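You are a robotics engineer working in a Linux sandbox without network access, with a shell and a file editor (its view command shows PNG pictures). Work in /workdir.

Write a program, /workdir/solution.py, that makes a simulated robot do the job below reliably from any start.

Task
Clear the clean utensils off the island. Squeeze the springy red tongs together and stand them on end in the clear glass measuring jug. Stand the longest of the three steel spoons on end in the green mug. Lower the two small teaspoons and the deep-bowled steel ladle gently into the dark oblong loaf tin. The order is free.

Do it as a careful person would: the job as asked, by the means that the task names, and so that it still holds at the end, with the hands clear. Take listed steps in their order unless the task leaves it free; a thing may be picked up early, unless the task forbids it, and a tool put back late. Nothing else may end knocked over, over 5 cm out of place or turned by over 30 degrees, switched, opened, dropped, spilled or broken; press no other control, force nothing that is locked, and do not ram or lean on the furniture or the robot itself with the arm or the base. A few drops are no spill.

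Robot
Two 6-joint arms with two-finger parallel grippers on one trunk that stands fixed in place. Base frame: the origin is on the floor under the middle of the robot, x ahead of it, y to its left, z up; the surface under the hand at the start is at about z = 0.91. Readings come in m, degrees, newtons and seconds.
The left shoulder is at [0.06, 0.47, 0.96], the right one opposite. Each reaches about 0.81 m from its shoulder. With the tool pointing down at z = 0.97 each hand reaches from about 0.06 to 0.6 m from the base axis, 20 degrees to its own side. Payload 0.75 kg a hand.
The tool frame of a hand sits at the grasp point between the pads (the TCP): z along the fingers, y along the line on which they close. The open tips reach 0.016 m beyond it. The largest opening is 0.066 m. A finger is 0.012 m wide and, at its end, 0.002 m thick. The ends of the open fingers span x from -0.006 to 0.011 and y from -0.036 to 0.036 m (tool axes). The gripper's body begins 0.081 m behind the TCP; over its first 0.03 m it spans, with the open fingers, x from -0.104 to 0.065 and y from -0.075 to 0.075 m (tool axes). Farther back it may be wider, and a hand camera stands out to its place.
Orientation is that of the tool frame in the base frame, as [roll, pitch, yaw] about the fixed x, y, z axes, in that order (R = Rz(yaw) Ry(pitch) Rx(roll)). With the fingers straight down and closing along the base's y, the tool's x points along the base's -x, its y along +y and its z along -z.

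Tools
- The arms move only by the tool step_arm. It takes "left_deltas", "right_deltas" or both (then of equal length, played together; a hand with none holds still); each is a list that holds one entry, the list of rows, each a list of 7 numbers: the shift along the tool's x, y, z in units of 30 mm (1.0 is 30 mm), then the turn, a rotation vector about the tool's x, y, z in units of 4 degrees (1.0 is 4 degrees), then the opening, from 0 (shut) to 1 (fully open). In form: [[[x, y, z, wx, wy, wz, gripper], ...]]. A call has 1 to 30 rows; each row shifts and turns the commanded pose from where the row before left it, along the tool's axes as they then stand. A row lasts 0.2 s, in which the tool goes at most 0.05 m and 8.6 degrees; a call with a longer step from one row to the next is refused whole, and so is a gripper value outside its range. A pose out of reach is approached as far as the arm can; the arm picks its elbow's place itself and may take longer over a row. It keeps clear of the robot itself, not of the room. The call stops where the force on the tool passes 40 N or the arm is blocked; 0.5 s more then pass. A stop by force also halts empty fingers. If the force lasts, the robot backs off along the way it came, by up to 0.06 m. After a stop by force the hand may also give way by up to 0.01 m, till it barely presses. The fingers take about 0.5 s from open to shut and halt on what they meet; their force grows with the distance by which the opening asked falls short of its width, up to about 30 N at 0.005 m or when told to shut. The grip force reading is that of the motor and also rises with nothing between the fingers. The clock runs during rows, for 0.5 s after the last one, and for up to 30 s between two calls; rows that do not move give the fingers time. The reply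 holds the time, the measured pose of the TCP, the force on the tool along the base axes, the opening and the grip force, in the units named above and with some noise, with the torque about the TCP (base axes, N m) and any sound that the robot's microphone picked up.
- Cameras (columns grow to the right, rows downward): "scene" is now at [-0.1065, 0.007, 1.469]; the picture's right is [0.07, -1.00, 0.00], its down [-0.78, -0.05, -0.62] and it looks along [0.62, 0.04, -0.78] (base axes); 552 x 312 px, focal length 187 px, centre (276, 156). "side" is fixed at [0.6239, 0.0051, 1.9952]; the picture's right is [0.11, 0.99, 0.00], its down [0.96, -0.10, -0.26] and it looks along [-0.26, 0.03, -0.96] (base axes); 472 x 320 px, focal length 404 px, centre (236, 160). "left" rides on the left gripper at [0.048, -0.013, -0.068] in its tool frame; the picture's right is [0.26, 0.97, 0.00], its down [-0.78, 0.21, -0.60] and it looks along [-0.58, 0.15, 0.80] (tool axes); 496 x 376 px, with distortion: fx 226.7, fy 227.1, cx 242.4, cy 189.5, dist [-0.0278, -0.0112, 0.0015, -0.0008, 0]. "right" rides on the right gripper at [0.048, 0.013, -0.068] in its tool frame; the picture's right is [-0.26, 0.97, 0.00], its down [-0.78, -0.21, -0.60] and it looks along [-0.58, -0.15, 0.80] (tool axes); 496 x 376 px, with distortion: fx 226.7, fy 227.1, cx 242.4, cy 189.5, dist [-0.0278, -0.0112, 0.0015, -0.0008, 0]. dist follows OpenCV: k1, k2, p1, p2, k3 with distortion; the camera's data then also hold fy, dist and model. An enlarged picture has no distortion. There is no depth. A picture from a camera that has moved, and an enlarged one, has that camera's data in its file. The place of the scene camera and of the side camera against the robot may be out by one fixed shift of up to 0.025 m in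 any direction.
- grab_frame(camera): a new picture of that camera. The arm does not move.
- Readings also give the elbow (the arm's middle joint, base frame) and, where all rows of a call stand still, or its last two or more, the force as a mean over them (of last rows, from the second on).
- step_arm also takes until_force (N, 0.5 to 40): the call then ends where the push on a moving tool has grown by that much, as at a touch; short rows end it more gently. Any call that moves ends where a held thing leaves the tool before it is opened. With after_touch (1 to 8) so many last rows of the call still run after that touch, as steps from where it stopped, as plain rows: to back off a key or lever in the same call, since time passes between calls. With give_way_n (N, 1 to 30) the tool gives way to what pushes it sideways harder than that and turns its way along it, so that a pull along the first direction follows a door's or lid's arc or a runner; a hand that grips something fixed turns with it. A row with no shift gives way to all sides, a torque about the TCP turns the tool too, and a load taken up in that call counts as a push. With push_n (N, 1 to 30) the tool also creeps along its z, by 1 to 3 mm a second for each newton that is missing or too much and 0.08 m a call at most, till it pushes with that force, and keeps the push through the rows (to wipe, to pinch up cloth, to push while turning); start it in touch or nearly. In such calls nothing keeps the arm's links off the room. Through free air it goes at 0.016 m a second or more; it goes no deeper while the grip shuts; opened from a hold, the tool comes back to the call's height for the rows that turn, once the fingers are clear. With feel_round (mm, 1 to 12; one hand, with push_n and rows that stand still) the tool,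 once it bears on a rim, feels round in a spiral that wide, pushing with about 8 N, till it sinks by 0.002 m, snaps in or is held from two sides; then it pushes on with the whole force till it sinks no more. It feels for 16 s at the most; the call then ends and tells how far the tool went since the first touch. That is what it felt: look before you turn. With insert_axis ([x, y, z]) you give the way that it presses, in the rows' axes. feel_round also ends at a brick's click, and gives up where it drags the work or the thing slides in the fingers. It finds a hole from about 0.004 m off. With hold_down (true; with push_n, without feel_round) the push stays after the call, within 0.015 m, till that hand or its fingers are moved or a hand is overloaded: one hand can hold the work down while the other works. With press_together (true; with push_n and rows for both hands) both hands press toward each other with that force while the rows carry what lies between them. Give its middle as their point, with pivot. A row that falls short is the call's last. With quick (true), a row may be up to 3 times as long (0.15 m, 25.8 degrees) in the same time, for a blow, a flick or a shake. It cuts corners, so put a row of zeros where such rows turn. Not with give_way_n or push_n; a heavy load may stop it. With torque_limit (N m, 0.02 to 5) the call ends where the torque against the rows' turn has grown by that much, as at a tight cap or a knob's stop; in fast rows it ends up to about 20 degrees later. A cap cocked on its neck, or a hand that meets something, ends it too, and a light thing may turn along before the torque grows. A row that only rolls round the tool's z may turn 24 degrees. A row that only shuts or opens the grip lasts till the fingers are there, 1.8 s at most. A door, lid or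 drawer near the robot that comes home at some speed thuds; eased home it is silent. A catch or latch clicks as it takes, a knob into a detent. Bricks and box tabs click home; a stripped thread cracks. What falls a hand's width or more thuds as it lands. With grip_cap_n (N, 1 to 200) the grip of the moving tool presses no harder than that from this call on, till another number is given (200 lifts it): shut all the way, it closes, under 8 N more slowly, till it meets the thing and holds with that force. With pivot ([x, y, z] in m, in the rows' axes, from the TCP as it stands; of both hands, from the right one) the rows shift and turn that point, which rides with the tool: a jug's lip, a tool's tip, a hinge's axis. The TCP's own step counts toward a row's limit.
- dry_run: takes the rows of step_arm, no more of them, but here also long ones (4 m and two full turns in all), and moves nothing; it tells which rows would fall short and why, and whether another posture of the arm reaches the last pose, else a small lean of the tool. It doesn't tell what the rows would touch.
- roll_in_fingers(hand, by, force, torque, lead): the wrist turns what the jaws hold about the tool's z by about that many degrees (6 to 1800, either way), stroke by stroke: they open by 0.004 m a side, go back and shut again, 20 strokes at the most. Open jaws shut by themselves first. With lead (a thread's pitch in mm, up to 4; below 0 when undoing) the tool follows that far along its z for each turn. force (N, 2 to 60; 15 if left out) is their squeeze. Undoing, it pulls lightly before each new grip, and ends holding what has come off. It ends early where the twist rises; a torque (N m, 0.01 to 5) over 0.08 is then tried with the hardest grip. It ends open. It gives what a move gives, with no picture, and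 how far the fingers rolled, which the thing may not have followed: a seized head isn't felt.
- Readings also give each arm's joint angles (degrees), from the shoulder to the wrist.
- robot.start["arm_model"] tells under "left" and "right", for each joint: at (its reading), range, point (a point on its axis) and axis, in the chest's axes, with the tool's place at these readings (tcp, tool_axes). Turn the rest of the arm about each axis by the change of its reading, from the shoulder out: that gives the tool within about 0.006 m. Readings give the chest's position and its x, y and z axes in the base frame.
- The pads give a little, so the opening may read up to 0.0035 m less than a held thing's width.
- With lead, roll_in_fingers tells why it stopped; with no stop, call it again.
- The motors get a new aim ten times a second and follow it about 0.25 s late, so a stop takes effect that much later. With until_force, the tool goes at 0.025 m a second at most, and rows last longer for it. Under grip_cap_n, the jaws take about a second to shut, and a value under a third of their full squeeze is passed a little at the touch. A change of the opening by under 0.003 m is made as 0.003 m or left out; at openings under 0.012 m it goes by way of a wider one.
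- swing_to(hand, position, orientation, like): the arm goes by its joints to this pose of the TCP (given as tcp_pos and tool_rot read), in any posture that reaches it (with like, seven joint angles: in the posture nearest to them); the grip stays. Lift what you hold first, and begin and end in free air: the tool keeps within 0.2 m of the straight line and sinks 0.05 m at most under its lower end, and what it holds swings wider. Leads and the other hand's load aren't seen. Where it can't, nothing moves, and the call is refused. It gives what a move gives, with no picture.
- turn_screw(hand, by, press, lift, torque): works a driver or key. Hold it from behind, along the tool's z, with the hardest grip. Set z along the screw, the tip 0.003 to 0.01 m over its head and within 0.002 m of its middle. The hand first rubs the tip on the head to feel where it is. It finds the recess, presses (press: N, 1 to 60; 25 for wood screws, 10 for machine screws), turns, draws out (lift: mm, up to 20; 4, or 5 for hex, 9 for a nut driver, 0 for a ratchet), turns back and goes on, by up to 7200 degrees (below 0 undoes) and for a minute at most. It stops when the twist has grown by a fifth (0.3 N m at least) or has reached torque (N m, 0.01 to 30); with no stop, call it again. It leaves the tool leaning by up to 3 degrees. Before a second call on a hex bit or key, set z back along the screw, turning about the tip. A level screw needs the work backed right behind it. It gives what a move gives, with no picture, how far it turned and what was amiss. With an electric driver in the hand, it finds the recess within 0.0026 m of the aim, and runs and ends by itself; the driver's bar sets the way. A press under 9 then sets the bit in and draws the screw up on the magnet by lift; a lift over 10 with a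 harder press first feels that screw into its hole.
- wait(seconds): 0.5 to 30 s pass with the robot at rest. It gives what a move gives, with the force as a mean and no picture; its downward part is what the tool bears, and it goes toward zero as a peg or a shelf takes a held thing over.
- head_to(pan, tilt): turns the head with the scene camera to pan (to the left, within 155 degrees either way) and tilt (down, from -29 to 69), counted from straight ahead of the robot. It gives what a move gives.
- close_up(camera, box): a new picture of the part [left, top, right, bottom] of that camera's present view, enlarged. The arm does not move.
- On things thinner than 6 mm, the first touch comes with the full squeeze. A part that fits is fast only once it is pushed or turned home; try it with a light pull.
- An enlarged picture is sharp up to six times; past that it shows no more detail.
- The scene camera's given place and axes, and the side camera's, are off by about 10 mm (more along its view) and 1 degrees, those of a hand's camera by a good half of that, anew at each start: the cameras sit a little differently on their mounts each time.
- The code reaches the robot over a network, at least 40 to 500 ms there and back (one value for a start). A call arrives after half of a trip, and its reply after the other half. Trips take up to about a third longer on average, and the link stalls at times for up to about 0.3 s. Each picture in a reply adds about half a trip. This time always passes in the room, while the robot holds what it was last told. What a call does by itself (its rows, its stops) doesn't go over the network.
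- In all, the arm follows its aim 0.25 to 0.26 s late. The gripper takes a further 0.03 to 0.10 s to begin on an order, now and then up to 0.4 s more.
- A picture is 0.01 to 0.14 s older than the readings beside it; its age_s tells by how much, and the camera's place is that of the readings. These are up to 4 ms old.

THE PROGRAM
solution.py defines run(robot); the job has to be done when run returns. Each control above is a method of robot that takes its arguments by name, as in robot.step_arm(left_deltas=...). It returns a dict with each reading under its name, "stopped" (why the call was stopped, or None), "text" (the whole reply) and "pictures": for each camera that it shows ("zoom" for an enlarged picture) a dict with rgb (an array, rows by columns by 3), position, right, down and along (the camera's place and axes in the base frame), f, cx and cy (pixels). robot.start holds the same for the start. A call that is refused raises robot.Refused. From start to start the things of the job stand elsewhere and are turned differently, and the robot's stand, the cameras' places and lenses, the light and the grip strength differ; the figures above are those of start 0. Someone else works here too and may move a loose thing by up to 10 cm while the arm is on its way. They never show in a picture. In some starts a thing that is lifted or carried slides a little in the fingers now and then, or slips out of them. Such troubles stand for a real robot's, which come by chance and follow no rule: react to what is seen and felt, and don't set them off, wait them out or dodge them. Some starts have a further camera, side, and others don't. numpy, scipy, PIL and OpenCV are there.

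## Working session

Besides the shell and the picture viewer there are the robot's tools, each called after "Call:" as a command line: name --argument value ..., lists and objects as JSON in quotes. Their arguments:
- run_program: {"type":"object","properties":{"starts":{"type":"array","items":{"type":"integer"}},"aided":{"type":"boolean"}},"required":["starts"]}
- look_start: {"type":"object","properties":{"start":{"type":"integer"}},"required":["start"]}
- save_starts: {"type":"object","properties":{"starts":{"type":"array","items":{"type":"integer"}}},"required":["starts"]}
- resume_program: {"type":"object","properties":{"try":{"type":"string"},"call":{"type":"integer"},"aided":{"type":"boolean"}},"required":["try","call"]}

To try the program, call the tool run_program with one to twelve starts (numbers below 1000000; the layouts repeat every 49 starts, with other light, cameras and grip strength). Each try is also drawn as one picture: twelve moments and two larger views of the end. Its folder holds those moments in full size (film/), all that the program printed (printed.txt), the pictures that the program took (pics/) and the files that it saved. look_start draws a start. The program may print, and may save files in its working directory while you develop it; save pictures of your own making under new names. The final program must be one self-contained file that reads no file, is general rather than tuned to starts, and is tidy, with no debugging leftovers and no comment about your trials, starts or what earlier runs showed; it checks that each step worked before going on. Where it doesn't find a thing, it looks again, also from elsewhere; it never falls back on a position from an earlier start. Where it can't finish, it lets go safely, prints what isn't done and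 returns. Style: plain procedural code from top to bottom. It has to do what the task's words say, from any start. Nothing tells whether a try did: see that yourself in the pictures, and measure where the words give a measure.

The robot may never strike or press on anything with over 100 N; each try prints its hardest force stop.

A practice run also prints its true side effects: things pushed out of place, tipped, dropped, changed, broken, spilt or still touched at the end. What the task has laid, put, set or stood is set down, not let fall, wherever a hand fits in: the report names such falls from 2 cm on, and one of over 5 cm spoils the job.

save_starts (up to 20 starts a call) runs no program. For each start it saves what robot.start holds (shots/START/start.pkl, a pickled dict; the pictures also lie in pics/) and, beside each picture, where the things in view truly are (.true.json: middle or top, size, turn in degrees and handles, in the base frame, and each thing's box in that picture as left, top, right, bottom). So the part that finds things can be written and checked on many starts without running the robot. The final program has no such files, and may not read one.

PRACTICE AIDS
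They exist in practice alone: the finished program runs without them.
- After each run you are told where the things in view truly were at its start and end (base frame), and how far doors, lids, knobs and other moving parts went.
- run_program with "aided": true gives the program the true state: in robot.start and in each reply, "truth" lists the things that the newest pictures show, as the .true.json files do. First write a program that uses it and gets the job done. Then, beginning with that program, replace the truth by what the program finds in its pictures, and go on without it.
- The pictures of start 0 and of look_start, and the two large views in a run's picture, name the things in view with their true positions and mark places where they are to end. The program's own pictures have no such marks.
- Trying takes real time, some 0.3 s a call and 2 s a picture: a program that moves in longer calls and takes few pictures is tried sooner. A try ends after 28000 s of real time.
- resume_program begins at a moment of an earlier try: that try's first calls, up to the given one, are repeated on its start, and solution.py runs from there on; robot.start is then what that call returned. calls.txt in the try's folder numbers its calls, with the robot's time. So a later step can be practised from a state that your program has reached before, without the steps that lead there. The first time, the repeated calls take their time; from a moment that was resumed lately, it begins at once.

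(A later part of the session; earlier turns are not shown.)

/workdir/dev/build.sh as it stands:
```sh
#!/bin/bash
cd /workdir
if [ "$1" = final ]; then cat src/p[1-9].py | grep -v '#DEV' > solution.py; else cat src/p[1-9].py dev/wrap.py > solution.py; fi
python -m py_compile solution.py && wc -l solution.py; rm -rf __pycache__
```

```bash
cd /workdir && cat src/p6.py; cat dev/fake.py; cat dev/v1.py
```

```text
# ---------------------------------------------------------------- looking

COUNTS = {"tin": 1, "mug": 1, "tongs": 1, "jug": 1, "ladle": 1, "spoon": 1, "teaspoon": 2}
SURE = {"tin": 0.42, "mug": 0.45, "tongs": 0.36, "jug": 0.26, "ladle": 0.27, "spoon": 0.26, "teaspoon": 0.26}
# Postures of the right arm from which its camera surveys the table; the first angle counts from
# the direction of the things. The left arm mirrors them.
SURVEY_POSTURES = radians([[0, 6, 64, 0, 106, -20], [33, 13, 64, -41, 86, -80], [-32, 24, 52, 50, 81, 115],
                           [-8, -10, 99, 38, 29, 119], [0, 15, 67, 0, 38, 160]])


def hide_fingers(view, arm):
    for side in (-1, 1):
        corners = [[0.0025 + edge * (0.012 + 0.25 * back), side * (arm.width / 2 + out), 0.021 - back]
                   for back in (0, 0.08) for edge in (-1, 1) for out in (-0.004, 0.008 + 0.3 * back)]
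        hide(view, carried(tool_pose(arm), corners))


def hand_camera(arm):
    return tool_pose(arm) @ arm.mount @ arm.seat


def hand_view(world, arm):
    view = make_view(world.robot.grab_frame(camera=arm.name)["pictures"][arm.name], hand_camera(arm))
    hide_fingers(view, arm)
    return view


def close_view(world, point, half_width, arm=None):
    """An enlarged picture round a point, from the head or from this arm's camera."""
    name, camera = (arm.name, hand_camera(arm)) if arm else ("scene", world.head)
    lens = world.robot.start["pictures"][name]
    size = np.array(lens["rgb"].shape[1::-1])
    local = carried(inv(camera), [point])[0]
    half = np.clip(half_width * lens["f"] / max(local[2], 0.05) / size[0], 1 / 12, 0.5) * size
    middle = np.clip([lens["cx"], lens["cy"]] + lens["f"] * local[:2] / max(local[2], 0.05), half, size - half)
    box = [int(round(value)) for value in np.r_[middle - half, middle + half]]
    view = make_view(world.robot.close_up(camera=name, box=box)["pictures"]["zoom"], camera)
    if arm:
        hide_fingers(view, arm)
    return view


def hide_known(view, things, other_than=None):
    for thing in things:
        if thing is not other_than and thing.pose is not None:
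            hide_thing(view, thing)
    return view


def fresh(view):
    return SimpleNamespace(**{**vars(view), "seen": view.seen.copy()})


def find(world, kind, views, closer=True):
    """Search these views for one more thing of a kind; likely places get a closer look."""
    found = [guess for view in views for guess in candidates(hide_known(fresh(view), world.things), kind, 3)]
    found.sort(key=lambda guess: -guess[1])
    checked = []
    for frame, score in found:
        if score < 0.6 * SURE[kind] or len(checked) == 3 or (checked and checked[0][1] > score + 0.06):
            break
        if any(norm(place_of(frame) - place_of(other)) < 0.01 and frame[:3, 0] @ other[:3, 0] > 0.9
               for other, _ in checked):
            continue
        if closer:
            view = close_view(world, place_of(frame) + [0, 0, RIM.get(kind, 0.02) / 2], 0.23)
            frame, score = fit_lying(hide_known(view, world.things), kind, frame, 0.004)
        checked = sorted(checked + [(frame, score)], key=lambda guess: -guess[1])
    note("find", kind, [round(s, 2) for _, s in found], [round(s, 2) for _, s in checked])  #DEV
    if checked and checked[0][1] > SURE[kind]:
        world.things.append(SimpleNamespace(kind=kind, pose=checked[0][0], placed=False))
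        return world.things[-1]
    return None


def missing(world):
    return [kind for kind, count in COUNTS.items()
            for _ in range(count - sum(thing.kind == kind for thing in world.things))]


def overviews(world):
    return [close_view(world, [0.5, y, TABLE], 0.47) for y in (-0.2, 0.2)]


def level_head(world):
    """Take the head camera's true height from the size at which it sees the tin."""
    views = overviews(world)
    for _ in range(2):
        found = [guess for view in views for guess in candidates(view, "tin", 2)]
        if not found:
            return views
        guess = max(found, key=lambda guess: guess[1])[0]
        view = close_view(world, place_of(guess) + [0, 0, 0.05], 0.23)
        frame, score = max((fit_lying(view, "tin", guess, 0.006, 0.025) for _ in range(3)), key=lambda fit: fit[1])
        world.head = lifted(world.head, TABLE - frame[2, 3])
        for view in views:
            view.camera = world.head
        note("level", round(score, 2), round(frame[2, 3] - TABLE, 4))  #DEV
        if score > SURE["tin"]:
            break
    return views


def survey(world, views):
    """Bring the map up to date: confirm what was on the table and search for what is missing."""
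    for thing in [thing for thing in world.things if not thing.placed]:
        covers = [other for other in world.things if other.kind in ("tin", "mug") or other.placed]
        view = max(views, key=lambda view: match(view, MODELS[thing.kind], facing(view, thing.kind, thing.pose))[1])
        frame, score = fit_lying(hide_known(fresh(view), covers if thing.kind not in VESSELS else []), thing.kind,
                                 thing.pose, 0.003)
        note("confirm", thing.kind, round(score, 2), np.round(place_of(frame) - place_of(thing.pose), 4))  #DEV
        if score < SURE[thing.kind] or norm(place_of(frame) - place_of(thing.pose)) > 0.007:
            world.things = [other for other in world.things if other is not thing]
    for kind in missing(world):
        find(world, kind, views)


def survey_postures(world, arm):
    middle = np.mean([place_of(thing.pose) for thing in world.things] + [[0.45, 0.2 * SIDE[arm.name], 0]], 0)
    bearing = np.arctan2(*(middle - shoulder(arm))[1::-1])
    return SURVEY_POSTURES * [-SIDE[arm.name], 1, 1, -SIDE[arm.name], 1, -SIDE[arm.name]] + [bearing, 0, 0, 0, 0, 0]


def take_sighting(world, arm):
    view = hand_view(world, arm)
    points, quality = register(view, [thing for thing in world.things if not thing.placed])
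    note("sighting", arm.name, round(quality, 2), len(points), np.round(place_of(view.camera) - place_of(hand_camera(arm)), 4))  #DEV
    if quality > 0.27 and len(points) >= 10:
        local = carried(inv(view.camera), points)
        arm.sightings.append((arm.joints, points, local[:, :2] / local[:, 2:]))
        calibrate(arm)


def calibrate_arm(world, arm):
    for posture in survey_postures(world, arm):
        move(world, arm, [posture], 0.95)
        take_sighting(world, arm)
    stand_by(world, arm)
    take_sighting(world, arm)
    if len(arm.sightings) < 3:
        raise Trouble(f"the {arm.name} hand's camera doesn't see what the head camera sees")


def stand_by(world, arm, watched=(0.5, 0.0, TABLE)):
    """Wait at the side, out of the head camera's view, with the hand camera on a point."""
    spot = np.array([0.3, 0.44 * SIDE[arm.name], 1.23])
    x, y, z = watched - spot
    tool = pose(*spot, pitch=pi / 2 + np.arctan2(-z, np.hypot(x, y)) + radians(30), yaw=np.arctan2(y, x))
    tool = tool @ pose(roll=radians(10) * SIDE[arm.name])
    goal = np.clip(joints_for(arm, tool), JOINT_LOW, JOINT_HIGH)
    arm.opening = FULLY_OPEN
    if abs(goal - arm.joints).max() > radians(4):
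        travel(world, arm, goal)


# ---------------------------------------------------------------- picking and placing

def pick(world, plan, item):
    """Grip the item and lift it; gives its pose in the hand."""
    arm, handling = plan.arm, HANDLING[item.kind]
    for stage in (0, 1):
        target = look_poses(item.pose, grasp_pose(item, plan.flip, plan.grasp), plan.flip)[stage]
        if stage:
            move_straight(world, arm, target)
        else:
            travel(world, arm, joints_for(arm, target))
        view = hide_known(hand_view(world, arm), [thing for thing in world.things if thing.kind == "tin"])
        frame, score = fit_lying(view, item.kind, item.pose, 0.004 if stage else 0.01)
        note("look", stage, item.kind, round(score, 2), np.round(place_of(frame) - place_of(item.pose), 4), np.round(place_of(tool_pose(arm)) - place_of(target), 4))  #DEV
        if score < 0.8 * SURE[item.kind] or norm(place_of(frame) - place_of(item.pose)) > 0.025:
            raise Trouble(f"the {item.kind} is not where it was")
        item.pose = frame
    grasp = grasp_pose(item, plan.flip, plan.grasp)
    arm.opening = handling.opening
    move_straight(world, arm, lifted(grasp, 0.03), 0.2)
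    move_straight(world, arm, lifted(grasp, 0.012), 0.2)
    touched = lower_to_touch(world, arm, lifted(grasp, -0.015))
    tool = tool_pose(arm)
    note("touch", touched, np.round(place_of(tool) - place_of(grasp), 4))  #DEV
    tips = carried(tool, line([-0.0045, 0.0095] * 2, np.repeat([-0.5, 0.5], 2) * arm.opening, FINGER_LENGTH))
    if not touched or tips[:, 2].min() > TABLE + 0.012:
        raise Trouble(f"the fingers didn't find the table beside the {item.kind}")
    set_opening(world, arm, 0)
    grip = in_hand(tool, lifted(item.pose, tips[:, 2].min() - TABLE))
    note("shut", arm.width, np.round(place_of(tool_pose(arm)) - place_of(tool), 4))  #DEV
    move_straight(world, arm, lifted(grasp, 0.11), 0.4)
    note("lifted", arm.width, np.round(place_of(tool_pose(arm)) - place_of(lifted(grasp, 0.11)), 4))  #DEV
    hand_view(world, arm)  #DEV
    return grip


def place(world, plan, item, vessel, grip):
    arm, handling = plan.arm, HANDLING[item.kind]
    helper = next(other for other in world.arms.values() if other is not arm)
    stages, cost = plan_placing(world, arm, item, vessel, grip, plan.choice)
    note("placing", round(cost, 1), np.round(degrees(joints_for(arm, stages @ inv(grip)))))  #DEV
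    travel(world, arm, joints_for(arm, stages[0] @ inv(grip)), item, grip)
    focus = place_of(vessel.pose) + [0, 0, RIM[vessel.kind] + 0.03]
    views = [close_view(world, focus, 0.27), close_view(world, focus, 0.2, helper), hand_view(world, arm)]
    keep("above", views=views, kind=item.kind, vessel=vessel, tool=tool_pose(arm), grip=grip, width=arm.width, before=world.before)  #DEV
    note("above", arm.width, np.round(place_of(tool_pose(arm) @ grip) - place_of(stages[0]), 4))  #DEV
    rest = stages[2] @ inv(grip)
    move_straight(world, arm, stages[1] @ inv(grip), 0.25)
    move_straight(world, arm, lifted(rest, 0.018), 0.2)
    touched = lower_to_touch(world, arm, lifted(rest, -0.012))
    note("set down", touched, np.round(place_of(tool_pose(arm)) - place_of(rest), 4))  #DEV
    item.pose, item.placed = tool_pose(arm) @ grip, True
    set_opening(world, arm, handling.release, 4)
    if vessel.kind == "tin":
        move_straight(world, arm, lifted(rest, 0.11), 0.4)
    else:
        move_straight(world, arm, rest @ pose(z=-0.07), 0.3)
    set_opening(world, arm, FULLY_OPEN)
    views = [close_view(world, focus, 0.27), close_view(world, focus, 0.2, helper), hand_view(world, arm)]
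    keep("after", views=views, kind=item.kind, vessel=vessel, pose=item.pose)  #DEV


def put_away(world, item, vessel):
    plan = plan_job(world, item, vessel)
    if plan is None or plan.cost > 150:
        raise Trouble(f"neither arm can take the {item.kind} to the {vessel.kind}")
    note("plan", item.kind, plan.arm.name, plan.flip, round(plan.cost, 1), round(plan.grasp[0], 3), np.round(degrees(plan.grasp[1:])))  #DEV
    helper = next(other for other in world.arms.values() if other is not plan.arm)
    focus = place_of(vessel.pose) + [0, 0, RIM[vessel.kind] + 0.03]
    stand_by(world, helper, focus)
    world.before = [close_view(world, focus, 0.27), close_view(world, focus, 0.2, helper)]
    place(world, plan, item, vessel, pick(world, plan, item))
    stand_by(world, plan.arm)


def set_up(robot):
    world = SimpleNamespace(robot=robot, things=[], arms={})
    for name in SIDE:
        tool = pose(*robot.start[name + "_tcp_pos"], *radians(robot.start[name + "_tool_rot"]))
        world.arms[name] = SimpleNamespace(
            name=name, base=np.eye(4), offsets=np.zeros(6), seat=np.eye(4), sightings=[], touches=[],
            mount=inv(tool) @ given_camera(robot.start["pictures"][name]), opening=FULLY_OPEN, directions=np.zeros(6))
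    read(world, robot.start)
    for arm in world.arms.values():
        arm.aim = arm.joints
        stand_by(world, arm)
    robot.head_to(pan=0, tilt=45)
    world.head = given_camera(robot.grab_frame(camera="scene")["pictures"]["scene"])
    return world


def run(robot):
    world = set_up(robot)
    survey(world, level_head(world))
    keep("map", things=world.things, head=world.head)  #DEV
    for arm in world.arms.values():
        calibrate_arm(world, arm)
        note("arm", np.round(degrees(arm.offsets), 1), np.round(place_of(arm.seat), 4))  #DEV
    for kind in ("teaspoon", "teaspoon", "ladle", "spoon", "tongs"):
        try:
            item = next(thing for thing in world.things if thing.kind == kind and not thing.placed)
            put_away(world, item, next(thing for thing in world.things if thing.kind == HANDLING[kind].vessel))
        except (Trouble, StopIteration) as trouble:
            print("trouble", kind, trouble)
            for arm in world.arms.values():
                set_opening(world, arm, FULLY_OPEN)
                move_straight(world, arm, lifted(tool_pose(arm), over(1.08, tool_pose(arm)[2, 3])))
                stand_by(world, arm)
        survey(world, overviews(world))
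# survey on recorded pictures
exec(open('dev/v1.py').read())
class Fake:
    def __init__(s,L):
        s.start=L[0][2]; s.Z=[l[2]['pictures']['zoom'] for l in L if l[0]=='close_up' and l[1]['camera']=='scene']; s.base=[l[2]['pictures']['scene'] for l in L if l[0]=='grab_frame' and l[1]['camera']=='scene'][0]
    def close_up(s,camera,box):
        # stitch from the recorded zooms
        b=s.base; k=552/(box[2]-box[0]); p=dict(b,f=b['f']*k,cx=(b['cx']-box[0])*k,cy=(b['cy']-box[1])*k); out=np.zeros((312,552,3),np.uint8)
        for z in sorted([b]+s.Z,key=lambda z:z['f']):
            a=p['f']/z['f']; M=np.array([[a,0,p['cx']-.5-a*(z['cx']-.5)],[0,a,p['cy']-.5-a*(z['cy']-.5)]])
            im=z['rgb'] if a>0.7 else cv2.GaussianBlur(z['rgb'],(0,0),0.35/a)
            m=cv2.warpAffine(np.ones(im.shape[:2],np.float32),M,(552,312))>.999; out[m]=cv2.warpAffine(im,M,(552,312),flags=cv2.INTER_CUBIC,borderMode=cv2.BORDER_REPLICATE)[m]
        p['rgb']=out; return {'pictures':{'zoom':p}}
def note(*a): N.append(' '.join(str(x).replace('np.float64','').replace('np.float32','') for x in a))
CAM=pickle.load(open('dev/cam006.pkl','rb'))
for d in sorted(glob.glob('runs/006_start*'))[int(sys.argv[1])::2]:
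    s=int(d.split('start')[1]); L=pickle.load(open(d+'/log.pkl','rb')); T=truths([l[2].get('truth',[]) for l in L]); N=[]; t0=time.time()
    r=Fake(L); w=SimpleNamespace(robot=r,things=[],head=given_camera(r.base)); survey(w,level_head(w))
    A=np.array([place_of(t.pose) for t in w.things]); M=[min([u for u in T if u.kind==t.kind],key=lambda u:norm(place_of(u.pose-t.pose))) for t in w.things]; Bm=np.array([place_of(u.pose) for u in M])
    e=(A-Bm)[:,:2]; a=(Bm-Bm.mean(0))[:,:2]; e-=e.mean(0); th=(a[:,0]*e[:,1]-a[:,1]*e[:,0]).sum()/(a*a).sum(); e-=th*a[:,::-1]*[-1,1]
    print(s,'%.0fs'%(time.time()-t0),'missing',missing(w),'err',norm(e,axis=1)*1000,'yaw',np.array([degrees(step_between(t.pose,u.pose)[1][2]) for t,u in zip(w.things,M) if t.kind not in VESSELS]))
    if len(sys.argv)>2 and s in eval(sys.argv[2]): print('\n'.join(N))
import sys,glob,pickle,time
exec(''.join(open(f).read() for f in sorted(glob.glob('src/p[1-9].py'))))
def note(*a): print('   ',*a)
def keep(*a,**k): pass
np.set_printoptions(precision=1,suppress=True,linewidth=200)
NAMES={'loaf tin':'tin','mug':'mug','tongs':'tongs','measuring jug':'jug','sauce ladle':'ladle','spoon':'spoon','teaspoon':'teaspoon'}
def truths(lists):
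    T={}
    for L in lists:
        for t in L:
            k=NAMES.get(t['name'])
            if k in ROUND:
                if 'top' in t: T[k]=SimpleNamespace(kind=k,pose=pose(*t['top'][:2],TABLE))
            elif k and 'centre' in t:
                P=pose(*t['centre'][:2],TABLE,yaw=radians(t['yaw']))
                if k=='tongs': P=P@pose(-0.0075,-0.0145)
                T[k+str(np.round(t['centre'][:2],2))]=SimpleNamespace(kind=k,pose=P)
    return list(T.values())
def draw(view,things,col=(0,255,255),im=None):
    if im is None: im=view.rgb[:,:,::-1].copy()
    for t in things:
        for u in pixels_of(view,outline(view,t)):
            if abs(u).max()<3000: cv2.circle(im,(int(u[0]),int(u[1])),1,col,-1)
    return im
def sheet(ims,n,f='dev/m.png',sc=1):
    H=max(i.shape[0] for i in ims);W=max(i.shape[1] for i in ims)
    ims=[cv2.copyMakeBorder(i,0,H-i.shape[0],0,W-i.shape[1],0) for i in ims]
    while len(ims)%n: ims.append(ims[0]*0)
    cv2.imwrite(f,cv2.resize(np.vstack([np.hstack(ims[i:i+n]) for i in range(0,len(ims),n)]),None,fx=sc,fy=sc,interpolation=cv2.INTER_AREA if sc<1 else cv2.INTER_CUBIC))
def joints_of(h,r): return radians(np.delete(r[h+'_joint angles'],2))*JOINT_SIGNS[h]+JOINT_ZEROS
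def read_pose(h,r): return pose(*r[h+'_tcp_pos'],*radians(r[h+'_tool_rot']))
```

```bash
cd /workdir && dev/build.sh
```

```text
1021 solution.py
```

Call:
run_program --starts '[0,7,25,41,43]' --aided true

```text
start 0: the program ran to its end; ended at 137 s after 70 calls; force stops 2, the hardest at 40 N; side effects: loaf tin is still touched; picture: runs/007_start0/film.png
truly, at the start (base frame, m): tongs middle [0.419, -0.321, 0.925], turned 94.0 degrees; measuring jug top [0.58, -0.18, 0.917], turned -90.0 degrees; spoon middle [0.39, 0.03, 0.919], turned -90.0 degrees; mug top [0.641, 0.025, 0.917], turned 138.0 degrees; teaspoon middle [0.483, 0.143, 0.917], turned 97.0 degrees; loaf tin middle [0.3, -0.18, 0.945], turned -90.0 degrees; teaspoon middle [0.307, 0.083, 0.917], turned 82.0 degrees; sauce ladle middle [0.532, -0.356, 0.94], turned 72.0 degrees; torch gas knob middle [0.525, 0.595, 1.058], turned to 0.0 degrees (shut 0.0, open 90.0); torch igniter middle [0.514, 0.624, 1.03], slid to -0.0 (shut 0.0, open 0.005); kitchen torch middle [0.535, 0.569, 0.98], turned -70.0 degrees; baked custard middle [0.56, 0.465, 0.934], turned -60.0 degrees; measuring jug middle [0.58, -0.157, 0.969], turned -90.0 degrees; sugar bowl middle [0.545, 0.35, 0.946], turned -90.0 degrees; kitchen timer dial middle [0.665, 0.43, 0.958], turned to 0.0 degrees (shut 0.0, open 355.0); kitchen timer middle [0.665, 0.43, 0.927], turned -100.0 degrees
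truly, at the end (base frame, m): tongs middle [0.419, -0.321, 0.925], turned 94.0 degrees; measuring jug top [0.58, -0.18, 0.917], turned -90.0 degrees; spoon middle [0.39, 0.03, 0.919], turned -90.0 degrees; mug top [0.641, 0.025, 0.917], turned 138.0 degrees; teaspoon middle [0.277, -0.147, 0.926], turned 92.0 degrees; loaf tin middle [0.292, -0.176, 0.949], turned -86.0 degrees; teaspoon middle [0.307, 0.083, 0.917], turned 82.0 degrees; sauce ladle middle [0.532, -0.356, 0.94], turned 72.0 degrees; measuring jug middle [0.58, -0.157, 0.969], turned -90.0 degrees; mug middle [0.628, 0.037, 0.957], turned 138.0 degrees; ramekin middle [0.668, -0.247, 0.934], turned 12.0 degrees; split vanilla pod middle [0.605, 0.129, 0.912], turned -98.0 degrees
truly, parts that move: torch gas knob turns from 0 (shut) to 90 (open) degrees: 0 at the start, 0 to 0 on the way, 0 at the end; torch igniter slides from 0 (shut) to 5 (open) mm: -0 at the start, -0 to -0 on the way, -0 at the end; kitchen timer dial turns from 0 (shut) to 355 (open) degrees: 0 at the start, 0 to 0 on the way, 0 at the end
trouble teaspoon the left arm was stopped in row 3 (left hand): the force on the tool passed its limit at 40 N (the readings are from after the stop); the commanded pose is now the measured one
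oxy(robot))
         ~~~~~~~~^^^^^^^^^^^^^^
  File "solution.py", line 991, in run
    move_straight(world, arm, lifted(tool_pose(arm), over(1.08, tool_pose(arm)[2, 3])))
    ~~~~~~~~~~~~~^^^^^^^^^^^^^^^^^^^^^^^^^^^^^^^^^^^^^^^^^^^^^^^^^^^^^^^^^^^^^^^^^^^^^^
  File "solution.py", line 500, in move_straight
    move(world, arm, straight(arm, target), pace)
    ~~~~^^^^^^^^^^^^^^^^^^^^^^^^^^^^^^^^^^^^^^^^^
  File "solution.py", line 496, in move
    raise Trouble(f"the {arm.name} arm was {stopped}")
<run_path>.Trouble: the left arm was stopped in row 4 (left hand): the force on the tool passed its limit at 40 N (the readings are from after the stop); the commanded pose is now the measured one

start 7: the program ran to its end; ended at 287 s after 188 calls; force stops 2, the hardest at 40 N; side effects: none; picture: runs/007_start7/film.png
truly, at the start (base frame, m): tongs middle [0.544, -0.191, 0.925], turned 82.0 degrees; measuring jug top [0.68, -0.08, 0.917], turned -90.0 degrees; spoon middle [0.512, 0.105, 0.919], turned -77.0 degrees; mug top [0.669, 0.146, 0.917], turned -72.0 degrees; teaspoon middle [0.597, 0.288, 0.917], turned -134.0 degrees; loaf tin middle [0.389, -0.111, 0.945], turned 90.0 degrees; teaspoon middle [0.391, 0.161, 0.917], turned -75.0 degrees; sauce ladle middle [0.63, -0.28, 0.94], turned 90.0 degrees
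truly, at the end (base frame, m): tongs middle [0.726, -0.089, 1.053], turned -177.0 degrees; measuring jug top [0.68, -0.08, 0.917], turned -90.0 degrees; spoon middle [0.695, 0.142, 0.993], turned 170.0 degrees; mug top [0.669, 0.146, 0.917], turned -72.0 degrees; teaspoon middle [0.598, 0.286, 0.917], turned -136.0 degrees; loaf tin middle [0.389, -0.111, 0.945], turned 90.0 degrees; teaspoon middle [0.37, -0.102, 0.921], turned -93.0 degrees; sauce ladle middle [0.586, -0.338, 0.937], turned 89.0 degrees
truly, parts that move: torch gas knob turns from 0 (shut) to 90 (open) degrees: 0 at the start, 0 to 0 on the way, 0 at the end; kitchen timer dial turns from 0 (shut) to 355 (open) degrees: 0 at the start, 0 to 0 on the way, 0 at the end
trouble ladle the ladle is not where it was

start 25: the program ran to its end; ended at 284 s after 190 calls; force stops 0; side effects: teaspoon was dropped, not set down; teaspoon was let fall 6 cm into its place; picture: runs/007_start25/film.png
truly, at the start (base frame, m): tongs middle [0.475, -0.089, 0.925], turned -79.0 degrees; measuring jug top [0.63, -0.03, 0.917], turned -90.0 degrees; spoon middle [0.44, 0.18, 0.919], turned -90.0 degrees; mug top [0.689, 0.172, 0.917], turned -91.0 degrees; teaspoon middle [0.534, 0.301, 0.917], turned 65.0 degrees; loaf tin middle [0.329, -0.033, 0.945], turned -89.0 degrees; teaspoon middle [0.332, 0.321, 0.917], turned -160.0 degrees; sauce ladle middle [0.58, -0.23, 0.94], turned 90.0 degrees
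truly, at the end (base frame, m): tongs middle [0.665, -0.004, 1.05], turned -129.0 degrees; measuring jug top [0.63, -0.03, 0.917], turned -90.0 degrees; spoon middle [0.715, 0.165, 0.993], turned 172.0 degrees; mug top [0.689, 0.172, 0.917], turned -91.0 degrees; teaspoon middle [0.596, 0.228, 0.917], turned 58.0 degrees; loaf tin middle [0.329, -0.033, 0.945], turned -89.0 degrees; teaspoon middle [0.394, 0.347, 0.917], turned -158.0 degrees; sauce ladle middle [0.332, -0.036, 0.944], turned 93.0 degrees; sugar bowl middle [0.595, 0.5, 0.946], turned -90.0 degrees
truly, parts that move: kitchen timer dial turns from 0 (shut) to 355 (open) degrees: 0 at the start, 0 to 0 on the way, 0 at the end; torch gas knob turns from 0 (shut) to 90 (open) degrees: 0 at the start, 0 to 0 on the way, 0 at the end
trouble teaspoon the left arm was stopped in row 8 (left hand): the held thing left the tool; the commanded pose is now the measured one
trouble teaspoon the teaspoon is not where it was

start 41: the program ran to its end; ended at 357 s after 193 calls; force stops 1, the hardest at 40 N; side effects: none; picture: runs/007_start41/film.png
truly, at the start (base frame, m): tongs middle [0.405, -0.101, 0.925], turned 89.0 degrees; measuring jug top [0.638, 0.091, 0.917], turned 7.0 degrees; spoon middle [0.39, 0.23, 0.919], turned -90.0 degrees; mug top [0.66, 0.265, 0.917], turned -99.0 degrees; teaspoon middle [0.505, 0.32, 0.917], turned 84.0 degrees; loaf tin middle [0.286, 0.034, 0.945], turned -88.0 degrees; teaspoon middle [0.308, 0.313, 0.917], turned 58.0 degrees; sauce ladle middle [0.556, -0.115, 0.94], turned 87.0 degrees; measuring jug middle [0.615, 0.088, 0.969], turned 7.0 degrees; split vanilla pod middle [0.605, 0.329, 0.912], turned -98.0 degrees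; mug middle [0.657, 0.247, 0.957], turned -99.0 degrees
truly, at the end (base frame, m): tongs middle [0.405, -0.101, 0.925], turned 89.0 degrees; measuring jug top [0.638, 0.091, 0.917], turned 7.0 degrees; spoon middle [0.687, 0.264, 0.992], turned 178.0 degrees; mug top [0.66, 0.265, 0.917], turned -99.0 degrees; teaspoon middle [0.299, 0.041, 0.93], turned 92.0 degrees; loaf tin middle [0.28, 0.035, 0.945], turned -91.0 degrees; teaspoon middle [0.264, 0.031, 0.921], turned 93.0 degrees; sauce ladle middle [0.287, 0.036, 0.944], turned 89.0 degrees; ramekin middle [0.668, -0.047, 0.934], turned 12.0 degrees; measuring jug middle [0.615, 0.088, 0.969], turned 7.0 degrees; ramekin middle [0.683, -0.148, 0.934], turned 29.0 degrees; ramekin middle [0.685, -0.238, 0.934], turned 46.0 degrees; ramekin middle [0.774, -0.149, 0.934], turned -22.0 degrees; ramekin middle [0.775, -0.06, 0.934], turned -39.0 degrees; ramekin middle [0.776, -0.238, 0.934], turned -5.0 degrees
truly, parts that move: kitchen timer dial turns from 0 (shut) to 355 (open) degrees: 0 at the start, 0 to 0 on the way, 0 at the end; torch gas knob turns from 0 (shut) to 90 (open) degrees: 0 at the start, 0 to 0 on the way, 0 at the end
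trouble tongs the fingers didn't find the table beside the tongs
oxy(robot))
         ~~~~~~~~^^^^^^^^^^^^^^
  File "solution.py", line 991, in run
    move_straight(world, arm, lifted(tool_pose(arm), over(1.08, tool_pose(arm)[2, 3])))
    ~~~~~~~~~~~~~^^^^^^^^^^^^^^^^^^^^^^^^^^^^^^^^^^^^^^^^^^^^^^^^^^^^^^^^^^^^^^^^^^^^^^
  File "solution.py", line 500, in move_straight
    move(world, arm, straight(arm, target), pace)
    ~~~~^^^^^^^^^^^^^^^^^^^^^^^^^^^^^^^^^^^^^^^^^
  File "solution.py", line 496, in move
    raise Trouble(f"the {arm.name} arm was {stopped}")
<run_path>.Trouble: the left arm was stopped in row 9 (left hand): the force on the tool passed its limit at 40 N (the readings are from after the stop); the commanded pose is now the measured one

start 43: the program ran to its end; ended at 283 s after 195 calls; force stops 1, the hardest at 40 N; side effects: none; picture: runs/007_start43/film.png
truly, at the start (base frame, m): tongs middle [0.46, -0.08, 0.925], turned -89.0 degrees; measuring jug top [0.63, -0.03, 0.917], turned -90.0 degrees; spoon middle [0.455, 0.211, 0.919], turned 101.0 degrees; mug top [0.611, 0.212, 0.917], turned 16.0 degrees; teaspoon middle [0.513, 0.343, 0.917], turned 175.0 degrees; loaf tin middle [0.35, -0.03, 0.945], turned -90.0 degrees; teaspoon middle [0.332, 0.28, 0.917], turned 170.0 degrees; sauce ladle middle [0.529, -0.305, 0.94], turned 90.0 degrees; mug middle [0.628, 0.217, 0.957], turned 16.0 degrees
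truly, at the end (base frame, m): tongs middle [0.46, -0.08, 0.925], turned -89.0 degrees; measuring jug top [0.63, -0.03, 0.917], turned -90.0 degrees; spoon middle [0.632, 0.195, 0.992], turned 139.0 degrees; mug top [0.611, 0.212, 0.917], turned 16.0 degrees; teaspoon middle [0.381, -0.034, 0.921], turned 86.0 degrees; loaf tin middle [0.353, -0.03, 0.945], turned -88.0 degrees; teaspoon middle [0.336, -0.033, 0.921], turned -91.0 degrees; sauce ladle middle [0.365, -0.035, 0.943], turned 93.0 degrees; sugar bowl middle [0.595, 0.5, 0.946], turned -90.0 degrees; torch gas knob middle [0.575, 0.745, 1.058], turned to 0.0 degrees (shut 0.0, open 90.0); baked custard middle [0.61, 0.615, 0.934], turned -60.0 degrees
truly, parts that move: torch gas knob turns from 0 (shut) to 90 (open) degrees: 0 at the start, 0 to 0 on the way, 0 at the end; kitchen timer dial turns from 0 (shut) to 355 (open) degrees: 0 at the start, 0 to 0 on the way, 0 at the end; torch igniter slides from 0 (shut) to 5 (open) mm: -0 at the start, -0 to -0 on the way, -0 at the end
trouble tongs the right arm was stopped in row 4 (right hand): the force on the tool passed its limit at 40 N (the readings are from after the stop); the commanded pose is now the measured one
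```

```bash
cd /workdir; for s in 0 7 25; do echo == $s; cat runs/007_start$s/notes.txt | cut -c1-220; done
```

```text
== 0
8 level 0.69 0.0012
9 find tin [(0.68), (0.5), (0.49), (0.47), (0.46), (0.45)] [(0.67)]
10 find mug [(0.74), (0.72), (0.72), (0.71), (0.69), (0.64)] [(0.73)]
11 find tongs [(0.72), (0.68), (0.47), (0.31), (0.3), (0.28)] [(0.78)]
12 find jug [(0.46), (0.46), (0.46), (0.43), (0.26), (0.12)] [(0.42)]
15 find ladle [(0.4), (0.4), (0.4), (0.31), (0.29), (0.22)] [(0.37), (0.31), (0.2)]
16 find spoon [(0.45), (0.41), (0.36), (0.34), (0.3), (0.24)] [(0.45)]
17 find teaspoon [(0.51), (0.47), (0.37), (0.35), (0.24), (0.18)] [(0.48)]
18 find teaspoon [(0.37), (0.35), (0.25), (0.25), (0.25), (0.24)] [(0.42)]
20 sighting left 0.38 31 [ 0.0075 -0.0176  0.0035]
22 sighting left 0.41 22 [ 0.0012  0.0033 -0.0026]
25 sighting left 0.4 26 [-0.0106  0.0014 -0.0046]
27 sighting left 0.39 35 [ 0.0024  0.0006 -0.0012]
29 sighting left 0.44 32 [ 0.0028  0.0019 -0.0022]
31 sighting left 0.35 38 [0.0027 0.0027 0.0031]
31 arm [ 0.1  0.  -0.6 -0.3  1.4  1.4] [-0.0005  0.0055  0.0091]
33 sighting right 0.55 21 [0.0034 0.0069 0.0043]
35 sighting right 0.5 21 [-0.0233  0.0017 -0.0074]
38 sighting right 0.46 30 [0.0018 0.0046 0.005 ]
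40 sighting right 0.55 21 [-0.0045 -0.0054 -0.0074]
42 sighting right 0.5 13 [ 0.008  -0.0034 -0.0004]
44 sighting right 0.38 30 [-0.0023  0.0053  0.0047]
44 arm [ 2.1  0.9 -0.8 -7.  -1.5  4.2] [0.0024 0.0061 0.0012]
44 plan teaspoon left 1 11.8 0.009 [20.  1.  1.]
49 look 0 teaspoon 0.54 [-0.0014 -0.0022  0.    ] [-0.0022  0.0011 -0.0073]
51 look 1 teaspoon 0.51 [0.0007 0.0006 0.    ] [-0.0006 -0.0034  0.0015]
56 touch True [ 0.0013  0.0004 -0.0003]
57 shut 0.0044 [-0.0001  0.0001 -0.0005]
58 lifted 0.0044 [-0.0022 -0.0001  0.0113]
59 placing 7.1 [[ -67.   56.   22.  -10.   70. -158.]
 [ -67.   60.   22.  -10.   71. -157.]
 [ -67.   64.   22.  -11.   71. -156.]]
63 above 0.0044 [ 0.0016 -0.0014  0.0039]
67 set down True [0.0029 0.0035 0.0075]
69 STOP stopped in row 3 (left hand): the force on the tool passed its limit at 40 N (the readings are from after the stop); the commanded pose is now the measured one
71 STOP stopped in row 4 (left hand): the force on the tool passed its limit at 40 N (the readings are from after the stop); the commanded pose is now the measured one
71 Traceback (most recent call last):
  File "solution.py", line 986, in run
    put_away(world, item, next(thing for thing in world.things if thing.kind == HANDLING[kind].vessel))
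    ~~~~~~~~^^^^^^^^^^^^^^^^^^^^^^^^^^^^^^^^^^^^^^^^^^^^^^^^^^^^^^^^^^^^^^^^^^^^^^^^^^^^^^^^^^^^^^^^^^^
  File "solution.py", line 956, in put_away
    place(world, plan, item, vessel, pick(world, plan, item))
    ~~~~~^^^^^^^^^^^^^^^^^^^^^^^^^^^^^^^^^^^^^^^^^^^^^^^^^^^^
  File "solution.py", line 939, in place
    move_straight(world, arm, lifted(rest, 0.11), 0.4)
    ~~~~~~~~~~~~~^^^^^^^^^^^^^^^^^^^^^^^^^^^^^^^^^^^^^
  File "solution.py", line 500, in move_straight
    move(world, arm, straight(arm, target), pace)
    ~~~~^^^^^^^^^^^^^^^^^^^^^^^^^^^^^^^^^^^^^^^^^
  File "solution.py", line 496, in move
    raise Trouble(f"the {arm.name} arm was {stopped}")
<run_path>.Trouble: the left arm was stopped in row 3 (left hand): the force on the tool passed its limit at 40 N (the readings are from after the stop); the commanded pose is now the measured one

During handling of the above exception, another exception occurred:

Traceback (most recent call last):
  File "solution.py", line 1017, in run
    try: real_run(Proxy(robot))
         ~~~~~~~~^^^^^^^^^^^^^^
  File "solution.py", line 991, in run
    move_straight(world, arm, lifted(tool_pose(arm), over(1.08, tool_pose(arm)[2, 3])))
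    ~~~~~~~~~~~~~^^^^^^^^^^^^^^^^^^^^^^^^^^^^^^^^^^^^^^^^^^^^^^^^^^^^^^^^^^^^^^^^^^^^^^
  File "solution.py", line 500, in move_straight
    move(world, arm, straight(arm, target), pace)
    ~~~~^^^^^^^^^^^^^^^^^^^^^^^^^^^^^^^^^^^^^^^^^
  File "solution.py", line 496, in move
    raise Trouble(f"the {arm.name} arm was {stopped}")
<run_path>.Trouble: the left arm was stopped in row 4 (left hand): the force on the tool passed its limit at 40 N (the readings are from after the stop); the commanded pose is now the measured one

71 cpu 39.527548175
== 7
8 level 0.7 0.0008
9 find tin [(0.71), (0.69), (0.57), (0.53), (0.44), (0.42)] [(0.7)]
10 find mug [(0.74), (0.74), (0.73), (0.72), (0.72), (0.71)] [(0.75)]
11 find tongs [(0.9), (0.77), (0.57), (0.51), (0.46), (0.43)] [(0.98)]
12 find jug [(0.43), (0.42), (0.41), (0.36), (0.28), (0.24)] [(0.4)]
15 find ladle [(0.46), (0.43), (0.41), (0.4), (0.4), (0.36)] [(0.43), (0.37), (0.37)]
18 find spoon [(0.43), (0.42), (0.36), (0.36), (0.35), (0.34)] [(0.41), (0.32), (0.31)]
19 find teaspoon [(0.47), (0.39), (0.38), (0.37), (0.33), (0.32)] [(0.48)]
20 find teaspoon [(0.39), (0.38), (0.33), (0.32), (0.26), (0.23)] [(0.39)]
22 sighting left 0.42 30 [0.0124 0.0002 0.0185]
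24 sighting left 0.48 20 [ 0.0024 -0.0058 -0.002 ]
27 sighting left 0.46 22 [ 0.0161 -0.0019 -0.0001]
29 sighting left 0.47 31 [-0.0029  0.0055 -0.0097]
31 sighting left 0.48 32 [ 0.0005 -0.0029  0.0025]
33 sighting left 0.38 34 [-0.0024  0.0041  0.002 ]
33 arm [-1.7  0.6 -0.8  3.4 -0.   2.1] [-0.0009 -0.0007 -0.0064]
35 sighting right 0.51 26 [0.014  0.0007 0.0013]
37 sighting right 0.61 17 [-0.0034 -0.0092 -0.0035]
40 sighting right 0.53 25 [-0.0128  0.0003 -0.0011]
42 sighting right 0.54 25 [-0.0001  0.0003 -0.0001]
44 sighting right 0.58 25 [ 0.0012 -0.003   0.0004]
46 sighting right 0.34 28 [-0.0011  0.0009  0.0053]
46 arm [-0.6  0.2  0.1 -0.3  2.6  0.4] [0.0016 0.0063 0.0068]
46 plan teaspoon left 0 8.5 -0.016 [-18.  11.  -1.]
51 look 0 teaspoon 0.64 [-0.0036 -0.0044  0.    ] [ 0.0039 -0.0004  0.0023]
53 look 1 teaspoon 0.51 [0.001 0.    0.   ] [-0.0021  0.0034 -0.0039]
57 touch True [-0.0025  0.0007  0.0069]
58 shut 0.0 [-0.0003  0.0001 -0.0005]
59 lifted 0.0 [-0.0009 -0.0012  0.022 ]
60 placing 3.0 [[ -55.   56.   23.   -9.   71. -148.]
 [ -55.   60.   23.   -9.   72. -147.]
 [ -55.   64.   23.   -9.   72. -147.]]
64 above 0.0 [-0.0009  0.0003 -0.0032]
70 set down True [-0.0024  0.0019  0.0144]
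73 STOP stopped in row 1 (left hand): the force on the tool passed its limit at 40 N (the readings are from after the stop); the commanded pose is now the measured one
79 confirm tin 0.7 [-0.0019 -0.0003  0.    ]
79 confirm mug 0.74 [-0.0027 -0.0013  0.    ]
79 confirm tongs 0.89 [ 0.0003 -0.      0.    ]
79 confirm jug 0.42 [-0.0012  0.0009  0.    ]
79 confirm ladle 0.43 [ 0.0006 -0.0011  0.    ]
79 confirm spoon 0.47 [ 0.0003 -0.0003  0.    ]
79 confirm teaspoon 0.41 [-0.0004 -0.0001  0.    ]
79 plan teaspoon left 0 6.8 -0.016 [-20.  -0.  -1.]
83 look 0 teaspoon 0.44 [0.0009 0.0015 0.    ] [-0.0031  0.0029 -0.0053]
85 look 1 teaspoon 0.47 [-0.0011  0.0001  0.    ] [ 0.0037 -0.0044  0.0065]
89 touch True [ 0.0003 -0.0002  0.0045]
90 shut 0.0059 [-0.0011 -0.0003 -0.0002]
91 lifted 0.0059 [0.001  0.0036 0.0079]
92 placing 3.5 [[ -54.   56.   23.  -18.   76. -146.]
 [ -54.   60.   23.  -18.   77. -145.]
 [ -54.   64.   23.  -18.   76. -144.]]
96 above 0.0059 [-0.0038 -0.0034  0.0064]
100 set down True [-0.0055  0.0008  0.0124]
103 STOP stopped in row 1 (left hand): the force on the tool passed its limit at 40 N (the readings are from after the stop); the commanded pose is now the measured one
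109 confirm tin 0.7 [-0.0013  0.      0.    ]
109 confirm mug 0.74 [-0.0028 -0.0014  0.    ]
109 confirm tongs 0.88 [0.0004 0.0016 0.    ]
109 confirm jug 0.42 [-0.0014  0.0009  0.    ]
109 confirm ladle 0.43 [-0.0002 -0.001   0.    ]
109 confirm spoon 0.47 [ 0.0002 -0.0001  0.    ]
109 plan ladle right 1 0.7 -0.009 [-7. -3. -0.]
114 look 0 ladle 0.48 [ 0.0016 -0.0013  0.    ] [0.0007 0.0022 0.0038]
116 look 1 ladle 0.21 [-0.0177  0.0017  0.    ] [-0.0031 -0.0013 -0.0032]
124 confirm tin 0.71 [-0.0011  0.0002  0.    ]
124 confirm mug 0.74 [-0.002  -0.0006  0.    ]
124 confirm tongs 0.9 [ 0.0002 -0.      0.    ]
124 confirm jug 0.41 [-0.0014  0.0009  0.    ]
124 confirm ladle 0.01 [0.0118 0.0002 0.    ]
124 confirm spoon 0.47 [ 0.0002 -0.0001  0.    ]
127 find ladle [(0.45), (0.43), (0.43), (0.43), (0.39), (0.36)] [(0.39), (0.37), (0.37)]
127 plan spoon left 0 2.5 -0.026 [ 0. -0.  0.]
132 look 0 spoon 0.47 [-0.0003  0.0004  0.    ] [-0.0007 -0.0016  0.0009]
134 look 1 spoon 0.47 [0.     0.0015 0.    ] [0.0007 0.     0.0004]
139 touch True [0.0014 0.0018 0.006 ]
140 shut 0.0084 [-0.0017  0.0013  0.    ]
141 lifted 0.0084 [-0.0012 -0.0008  0.0156]
142 placing 1.5 [[-32.  54.  23.  32.  39. -39.]
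 [-32.  51.  41.  49.  28. -59.]
 [-32.  51.  49.  64.  24. -76.]]
146 above 0.0084 [-0.0008  0.004  -0.0072]
149 set down True [-0.0013 -0.0041  0.0159]
158 confirm tin 0.73 [-0.0013  0.0003  0.    ]
158 confirm mug 0.74 [-0.002  -0.0006  0.    ]
158 confirm tongs 0.9 [0.0002 0.     0.    ]
158 confirm jug 0.42 [-0.0016  0.001   0.    ]
158 confirm ladle 0.43 [-0.0023 -0.0001  0.    ]
158 plan tongs right 0 11.7 -0.014 [ 3.  3. -1.]
163 look 0 tongs 0.71 [-0.002  -0.0015  0.    ] [ 0.0009  0.0013 -0.0021]
165 look 1 tongs 0.56 [0.0021 0.0064 0.    ] [-0.0014 -0.0031 -0.0004]
169 touch True [ 0.0012 -0.0043  0.0111]
170 shut 0.0115 [-0.0015  0.     -0.0031]
171 lifted 0.0115 [-0.002   0.0015  0.0132]
172 placing 11.2 [[  39.   54.   22.  -63.   26.   60.]
 [  39.   52.   42.  -98.   23.  100.]
 [  39.   55.   47. -113.   25.  116.]]
176 above 0.0115 [ 0.0008 -0.0025 -0.0058]
180 set down True [ 0.0005 -0.0022  0.0159]
189 confirm tin 0.74 [-0.0019 -0.0003  0.    ]
189 confirm mug 0.73 [-0.002  -0.0006  0.    ]
189 confirm jug 0.37 [-0.0038  0.0026  0.    ]
189 confirm ladle 0.37 [-0.0027  0.0001  0.    ]
189 cpu 54.417336456
== 25
8 level 0.66 0.0245
9 find tin [(0.65), (0.65), (0.51), (0.5), (0.47), (0.39)] [(0.66)]
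10 find mug [(0.71), (0.71), (0.71), (0.7), (0.69), (0.69)] [(0.74)]
11 find tongs [(0.55), (0.55), (0.54), (0.52), (0.43), (0.35)] [(0.65)]
12 find jug [(0.43), (0.42), (0.42), (0.39), (0.28), (0.27)] [(0.39)]
15 find ladle [(0.41), (0.38), (0.38), (0.35), (0.3), (0.3)] [(0.41), (0.33), (0.32)]
16 find spoon [(0.45), (0.38), (0.36), (0.29), (0.24), (0.2)] [(0.47)]
17 find teaspoon [(0.53), (0.4), (0.38), (0.28), (0.25), (0.24)] [(0.54)]
19 find teaspoon [(0.4), (0.38), (0.3), (0.28), (0.25), (0.24)] [(0.43), (0.22)]
21 sighting left 0.35 32 [-0.002   0.0141  0.001 ]
23 sighting left 0.45 19 [-0.0012  0.0029 -0.0006]
26 sighting left 0.38 32 [-0.0011  0.0022  0.0027]
28 sighting left 0.37 23 [ 0.0046 -0.0023  0.0005]
30 sighting left 0.38 16 [-0.0005  0.0038 -0.0052]
32 sighting left 0.27 34 [-0.0016  0.0007 -0.0021]
32 arm [ 3.8 -0.4  0.2 -8.  -1.1 -1.4] [-0.0006 -0.0013 -0.0005]
34 sighting right 0.52 28 [0.0084 0.0239 0.0012]
36 sighting right 0.57 19 [-0.0057 -0.0007 -0.0037]
39 sighting right 0.43 26 [-0.0001  0.0095  0.0024]
41 sighting right 0.51 28 [ 0.0036 -0.0038 -0.003 ]
43 sighting right 0.48 27 [ 0.0019 -0.0015  0.0048]
45 sighting right 0.33 31 [ 0.003  -0.0068  0.011 ]
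45 arm [ 0.7  0.5 -0.7 -0.7 -0.6  3.2] [0.0031 0.0016 0.0019]
45 plan teaspoon left 1 2.0 -0.008 [-2. -0.  1.]
50 look 0 teaspoon 0.43 [ 0.0015 -0.0017  0.    ] [ 0.0011  0.0011 -0.001 ]
52 look 1 teaspoon 0.36 [0.0007 0.0008 0.    ] [-0.0002 -0.003   0.0027]
58 touch True [-0.0022 -0.0009 -0.0008]
59 shut 0.0055 [-0.0004 -0.0008  0.    ]
60 STOP stopped in row 8 (left hand): the held thing left the tool; the commanded pose is now the measured one
68 confirm tin 0.66 [0.0006 0.0005 0.    ]
68 confirm mug 0.71 [0.0014 0.0001 0.    ]
68 confirm tongs 0.56 [ 0.0032 -0.0016  0.    ]
68 confirm jug 0.4 [-0.0032  0.0028  0.    ]
68 confirm ladle 0.39 [-0.0002 -0.0005  0.    ]
68 confirm spoon 0.43 [-0.0006  0.0003  0.    ]
68 confirm teaspoon -0.0 [-0.0075  0.0095  0.    ]
68 confirm teaspoon 0.4 [0.0007 0.0005 0.    ]
69 find teaspoon [(0.35), (0.29), (0.28), (0.28), (0.27), (0.26)] [(0.38)]
69 plan teaspoon left 0 1.9 -0.005 [5. 1. 1.]
74 look 0 teaspoon 0.59 [0.0026 0.0024 0.    ] [-0.0001  0.0006 -0.001 ]
76 look 1 teaspoon 0.12 [0.011  0.0203 0.    ] [ 0.0014 -0.0004  0.0038]
84 confirm tin 0.66 [0.0006 0.0006 0.    ]
84 confirm mug 0.71 [0.0014 0.0002 0.    ]
84 confirm tongs 0.58 [ 0.0018 -0.0011  0.    ]
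84 confirm jug 0.4 [-0.0032  0.0028  0.    ]
84 confirm ladle 0.39 [ 0.0008 -0.0021  0.    ]
84 confirm spoon 0.44 [-0.0005  0.0003  0.    ]
84 confirm teaspoon 0.0 [-0.0033  0.      0.    ]
84 confirm teaspoon 0.35 [0.0006 0.0003 0.    ]
87 find teaspoon [(0.3), (0.29), (0.28), (0.27), (0.24), (0.2)] [(0.3), (0.3), (0.29)]
87 plan ladle right 1 0.3 -0.012 [-0. -0. -0.]
92 look 0 ladle 0.54 [-0.0048 -0.      0.    ] [-0.0004  0.0019  0.0005]
94 look 1 ladle 0.48 [0.0006 0.0015 0.    ] [ 0.0003 -0.0014  0.0004]
99 touch True [-0.0022 -0.0018  0.0054]
100 shut 0.0133 [ 0.0002  0.0001 -0.0006]
101 lifted 0.0133 [-0.0021 -0.0021  0.0198]
102 placing 0.2 [[ 57.  42.  41.   1.  98. -38.]
 [ 57.  41.  51.   1.  88. -38.]
 [ 57.  43.  58.   1.  80. -38.]]
106 above 0.0133 [-0.      0.0008 -0.0017]
113 set down True [0.0016 0.0002 0.0053]
122 confirm tin 0.66 [0.0007 0.0006 0.    ]
122 confirm mug 0.71 [0.0014 0.0003 0.    ]
122 confirm tongs 0.57 [ 0.0031 -0.0015  0.    ]
122 confirm jug 0.4 [-0.0033  0.0028  0.    ]
122 confirm spoon 0.43 [-0.0001  0.0002  0.    ]
122 confirm teaspoon 0.35 [0.0006 0.0004 0.    ]
122 confirm teaspoon 0.27 [ 0.0002 -0.0024  0.    ]
122 plan spoon left 0 2.7 -0.026 [ 5.  2. -0.]
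127 look 0 spoon 0.5 [ 0.0007 -0.0021  0.    ] [-0.0041 -0.0018  0.0025]
129 look 1 spoon 0.44 [-0.0001  0.0024  0.    ] [0.0016 0.0015 0.0024]
133 touch True [ 0.0008  0.0008 -0.0011]
134 shut 0.0086 [-0.0001  0.0005  0.    ]
135 lifted 0.0086 [0.0014 0.0021 0.0096]
136 placing 1.6 [[-34.  56.  22.  50.  36. -41.]
 [-34.  54.  40.  72.  26. -66.]
 [-34.  54.  48.  90.  24. -85.]]
140 above 0.0086 [-0.0001  0.0014 -0.0016]
145 set down True [-0.0015 -0.0038  0.0182]
154 confirm tin 0.67 [0.     0.0006 0.    ]
154 confirm mug 0.7 [0.0014 0.0002 0.    ]
154 confirm tongs 0.57 [ 0.003  -0.0013  0.    ]
154 confirm jug 0.4 [-0.0033  0.0028  0.    ]
154 confirm teaspoon 0.35 [0.0006 0.0003 0.    ]
154 confirm teaspoon 0.26 [-0.001  0.015  0.   ]
155 find teaspoon [(0.37), (0.29), (0.28), (0.26), (0.24), (0.2)] [(0.39)]
155 plan tongs right 0 12.1 -0.011 [ 4. -6. -1.]
160 look 0 tongs 0.57 [-0.001  -0.0047  0.    ] [ 0.0015 -0.0003  0.0016]
162 look 1 tongs 0.59 [-0.0013  0.0021  0.    ] [-0.0025 -0.0013 -0.0034]
165 touch True [-0.0031 -0.0027  0.0083]
166 shut 0.0112 [-0.0004 -0.0003 -0.002 ]
167 lifted 0.0112 [-0.0015  0.0001  0.0152]
168 placing 9.0 [[  30.   53.   24.   60.   29.  -61.]
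 [  30.   51.   44.   96.   25. -101.]
 [  31.   54.   48.  113.   26. -118.]]
172 above 0.0112 [ 0.0037  0.0014 -0.0112]
178 set down True [-0.0027  0.0028  0.0031]
187 confirm tin 0.73 [-0.0026  0.0001  0.    ]
187 confirm mug 0.7 [0.0014 0.0002 0.    ]
187 confirm jug 0.24 [-0.005   0.0028  0.    ]
187 confirm teaspoon 0.33 [-0.0009 -0.0001  0.    ]
187 confirm teaspoon 0.04 [-0.0191 -0.0055  0.    ]
188 find jug [(0.32), (0.32), (0.3), (0.24), (0.19), (0.12)] [(0.32)]
191 find teaspoon [(0.29), (0.29), (0.28), (0.26), (0.25), (0.2)] [(0.31), (0.29), (0.28)]
191 cpu 68.758589152
```

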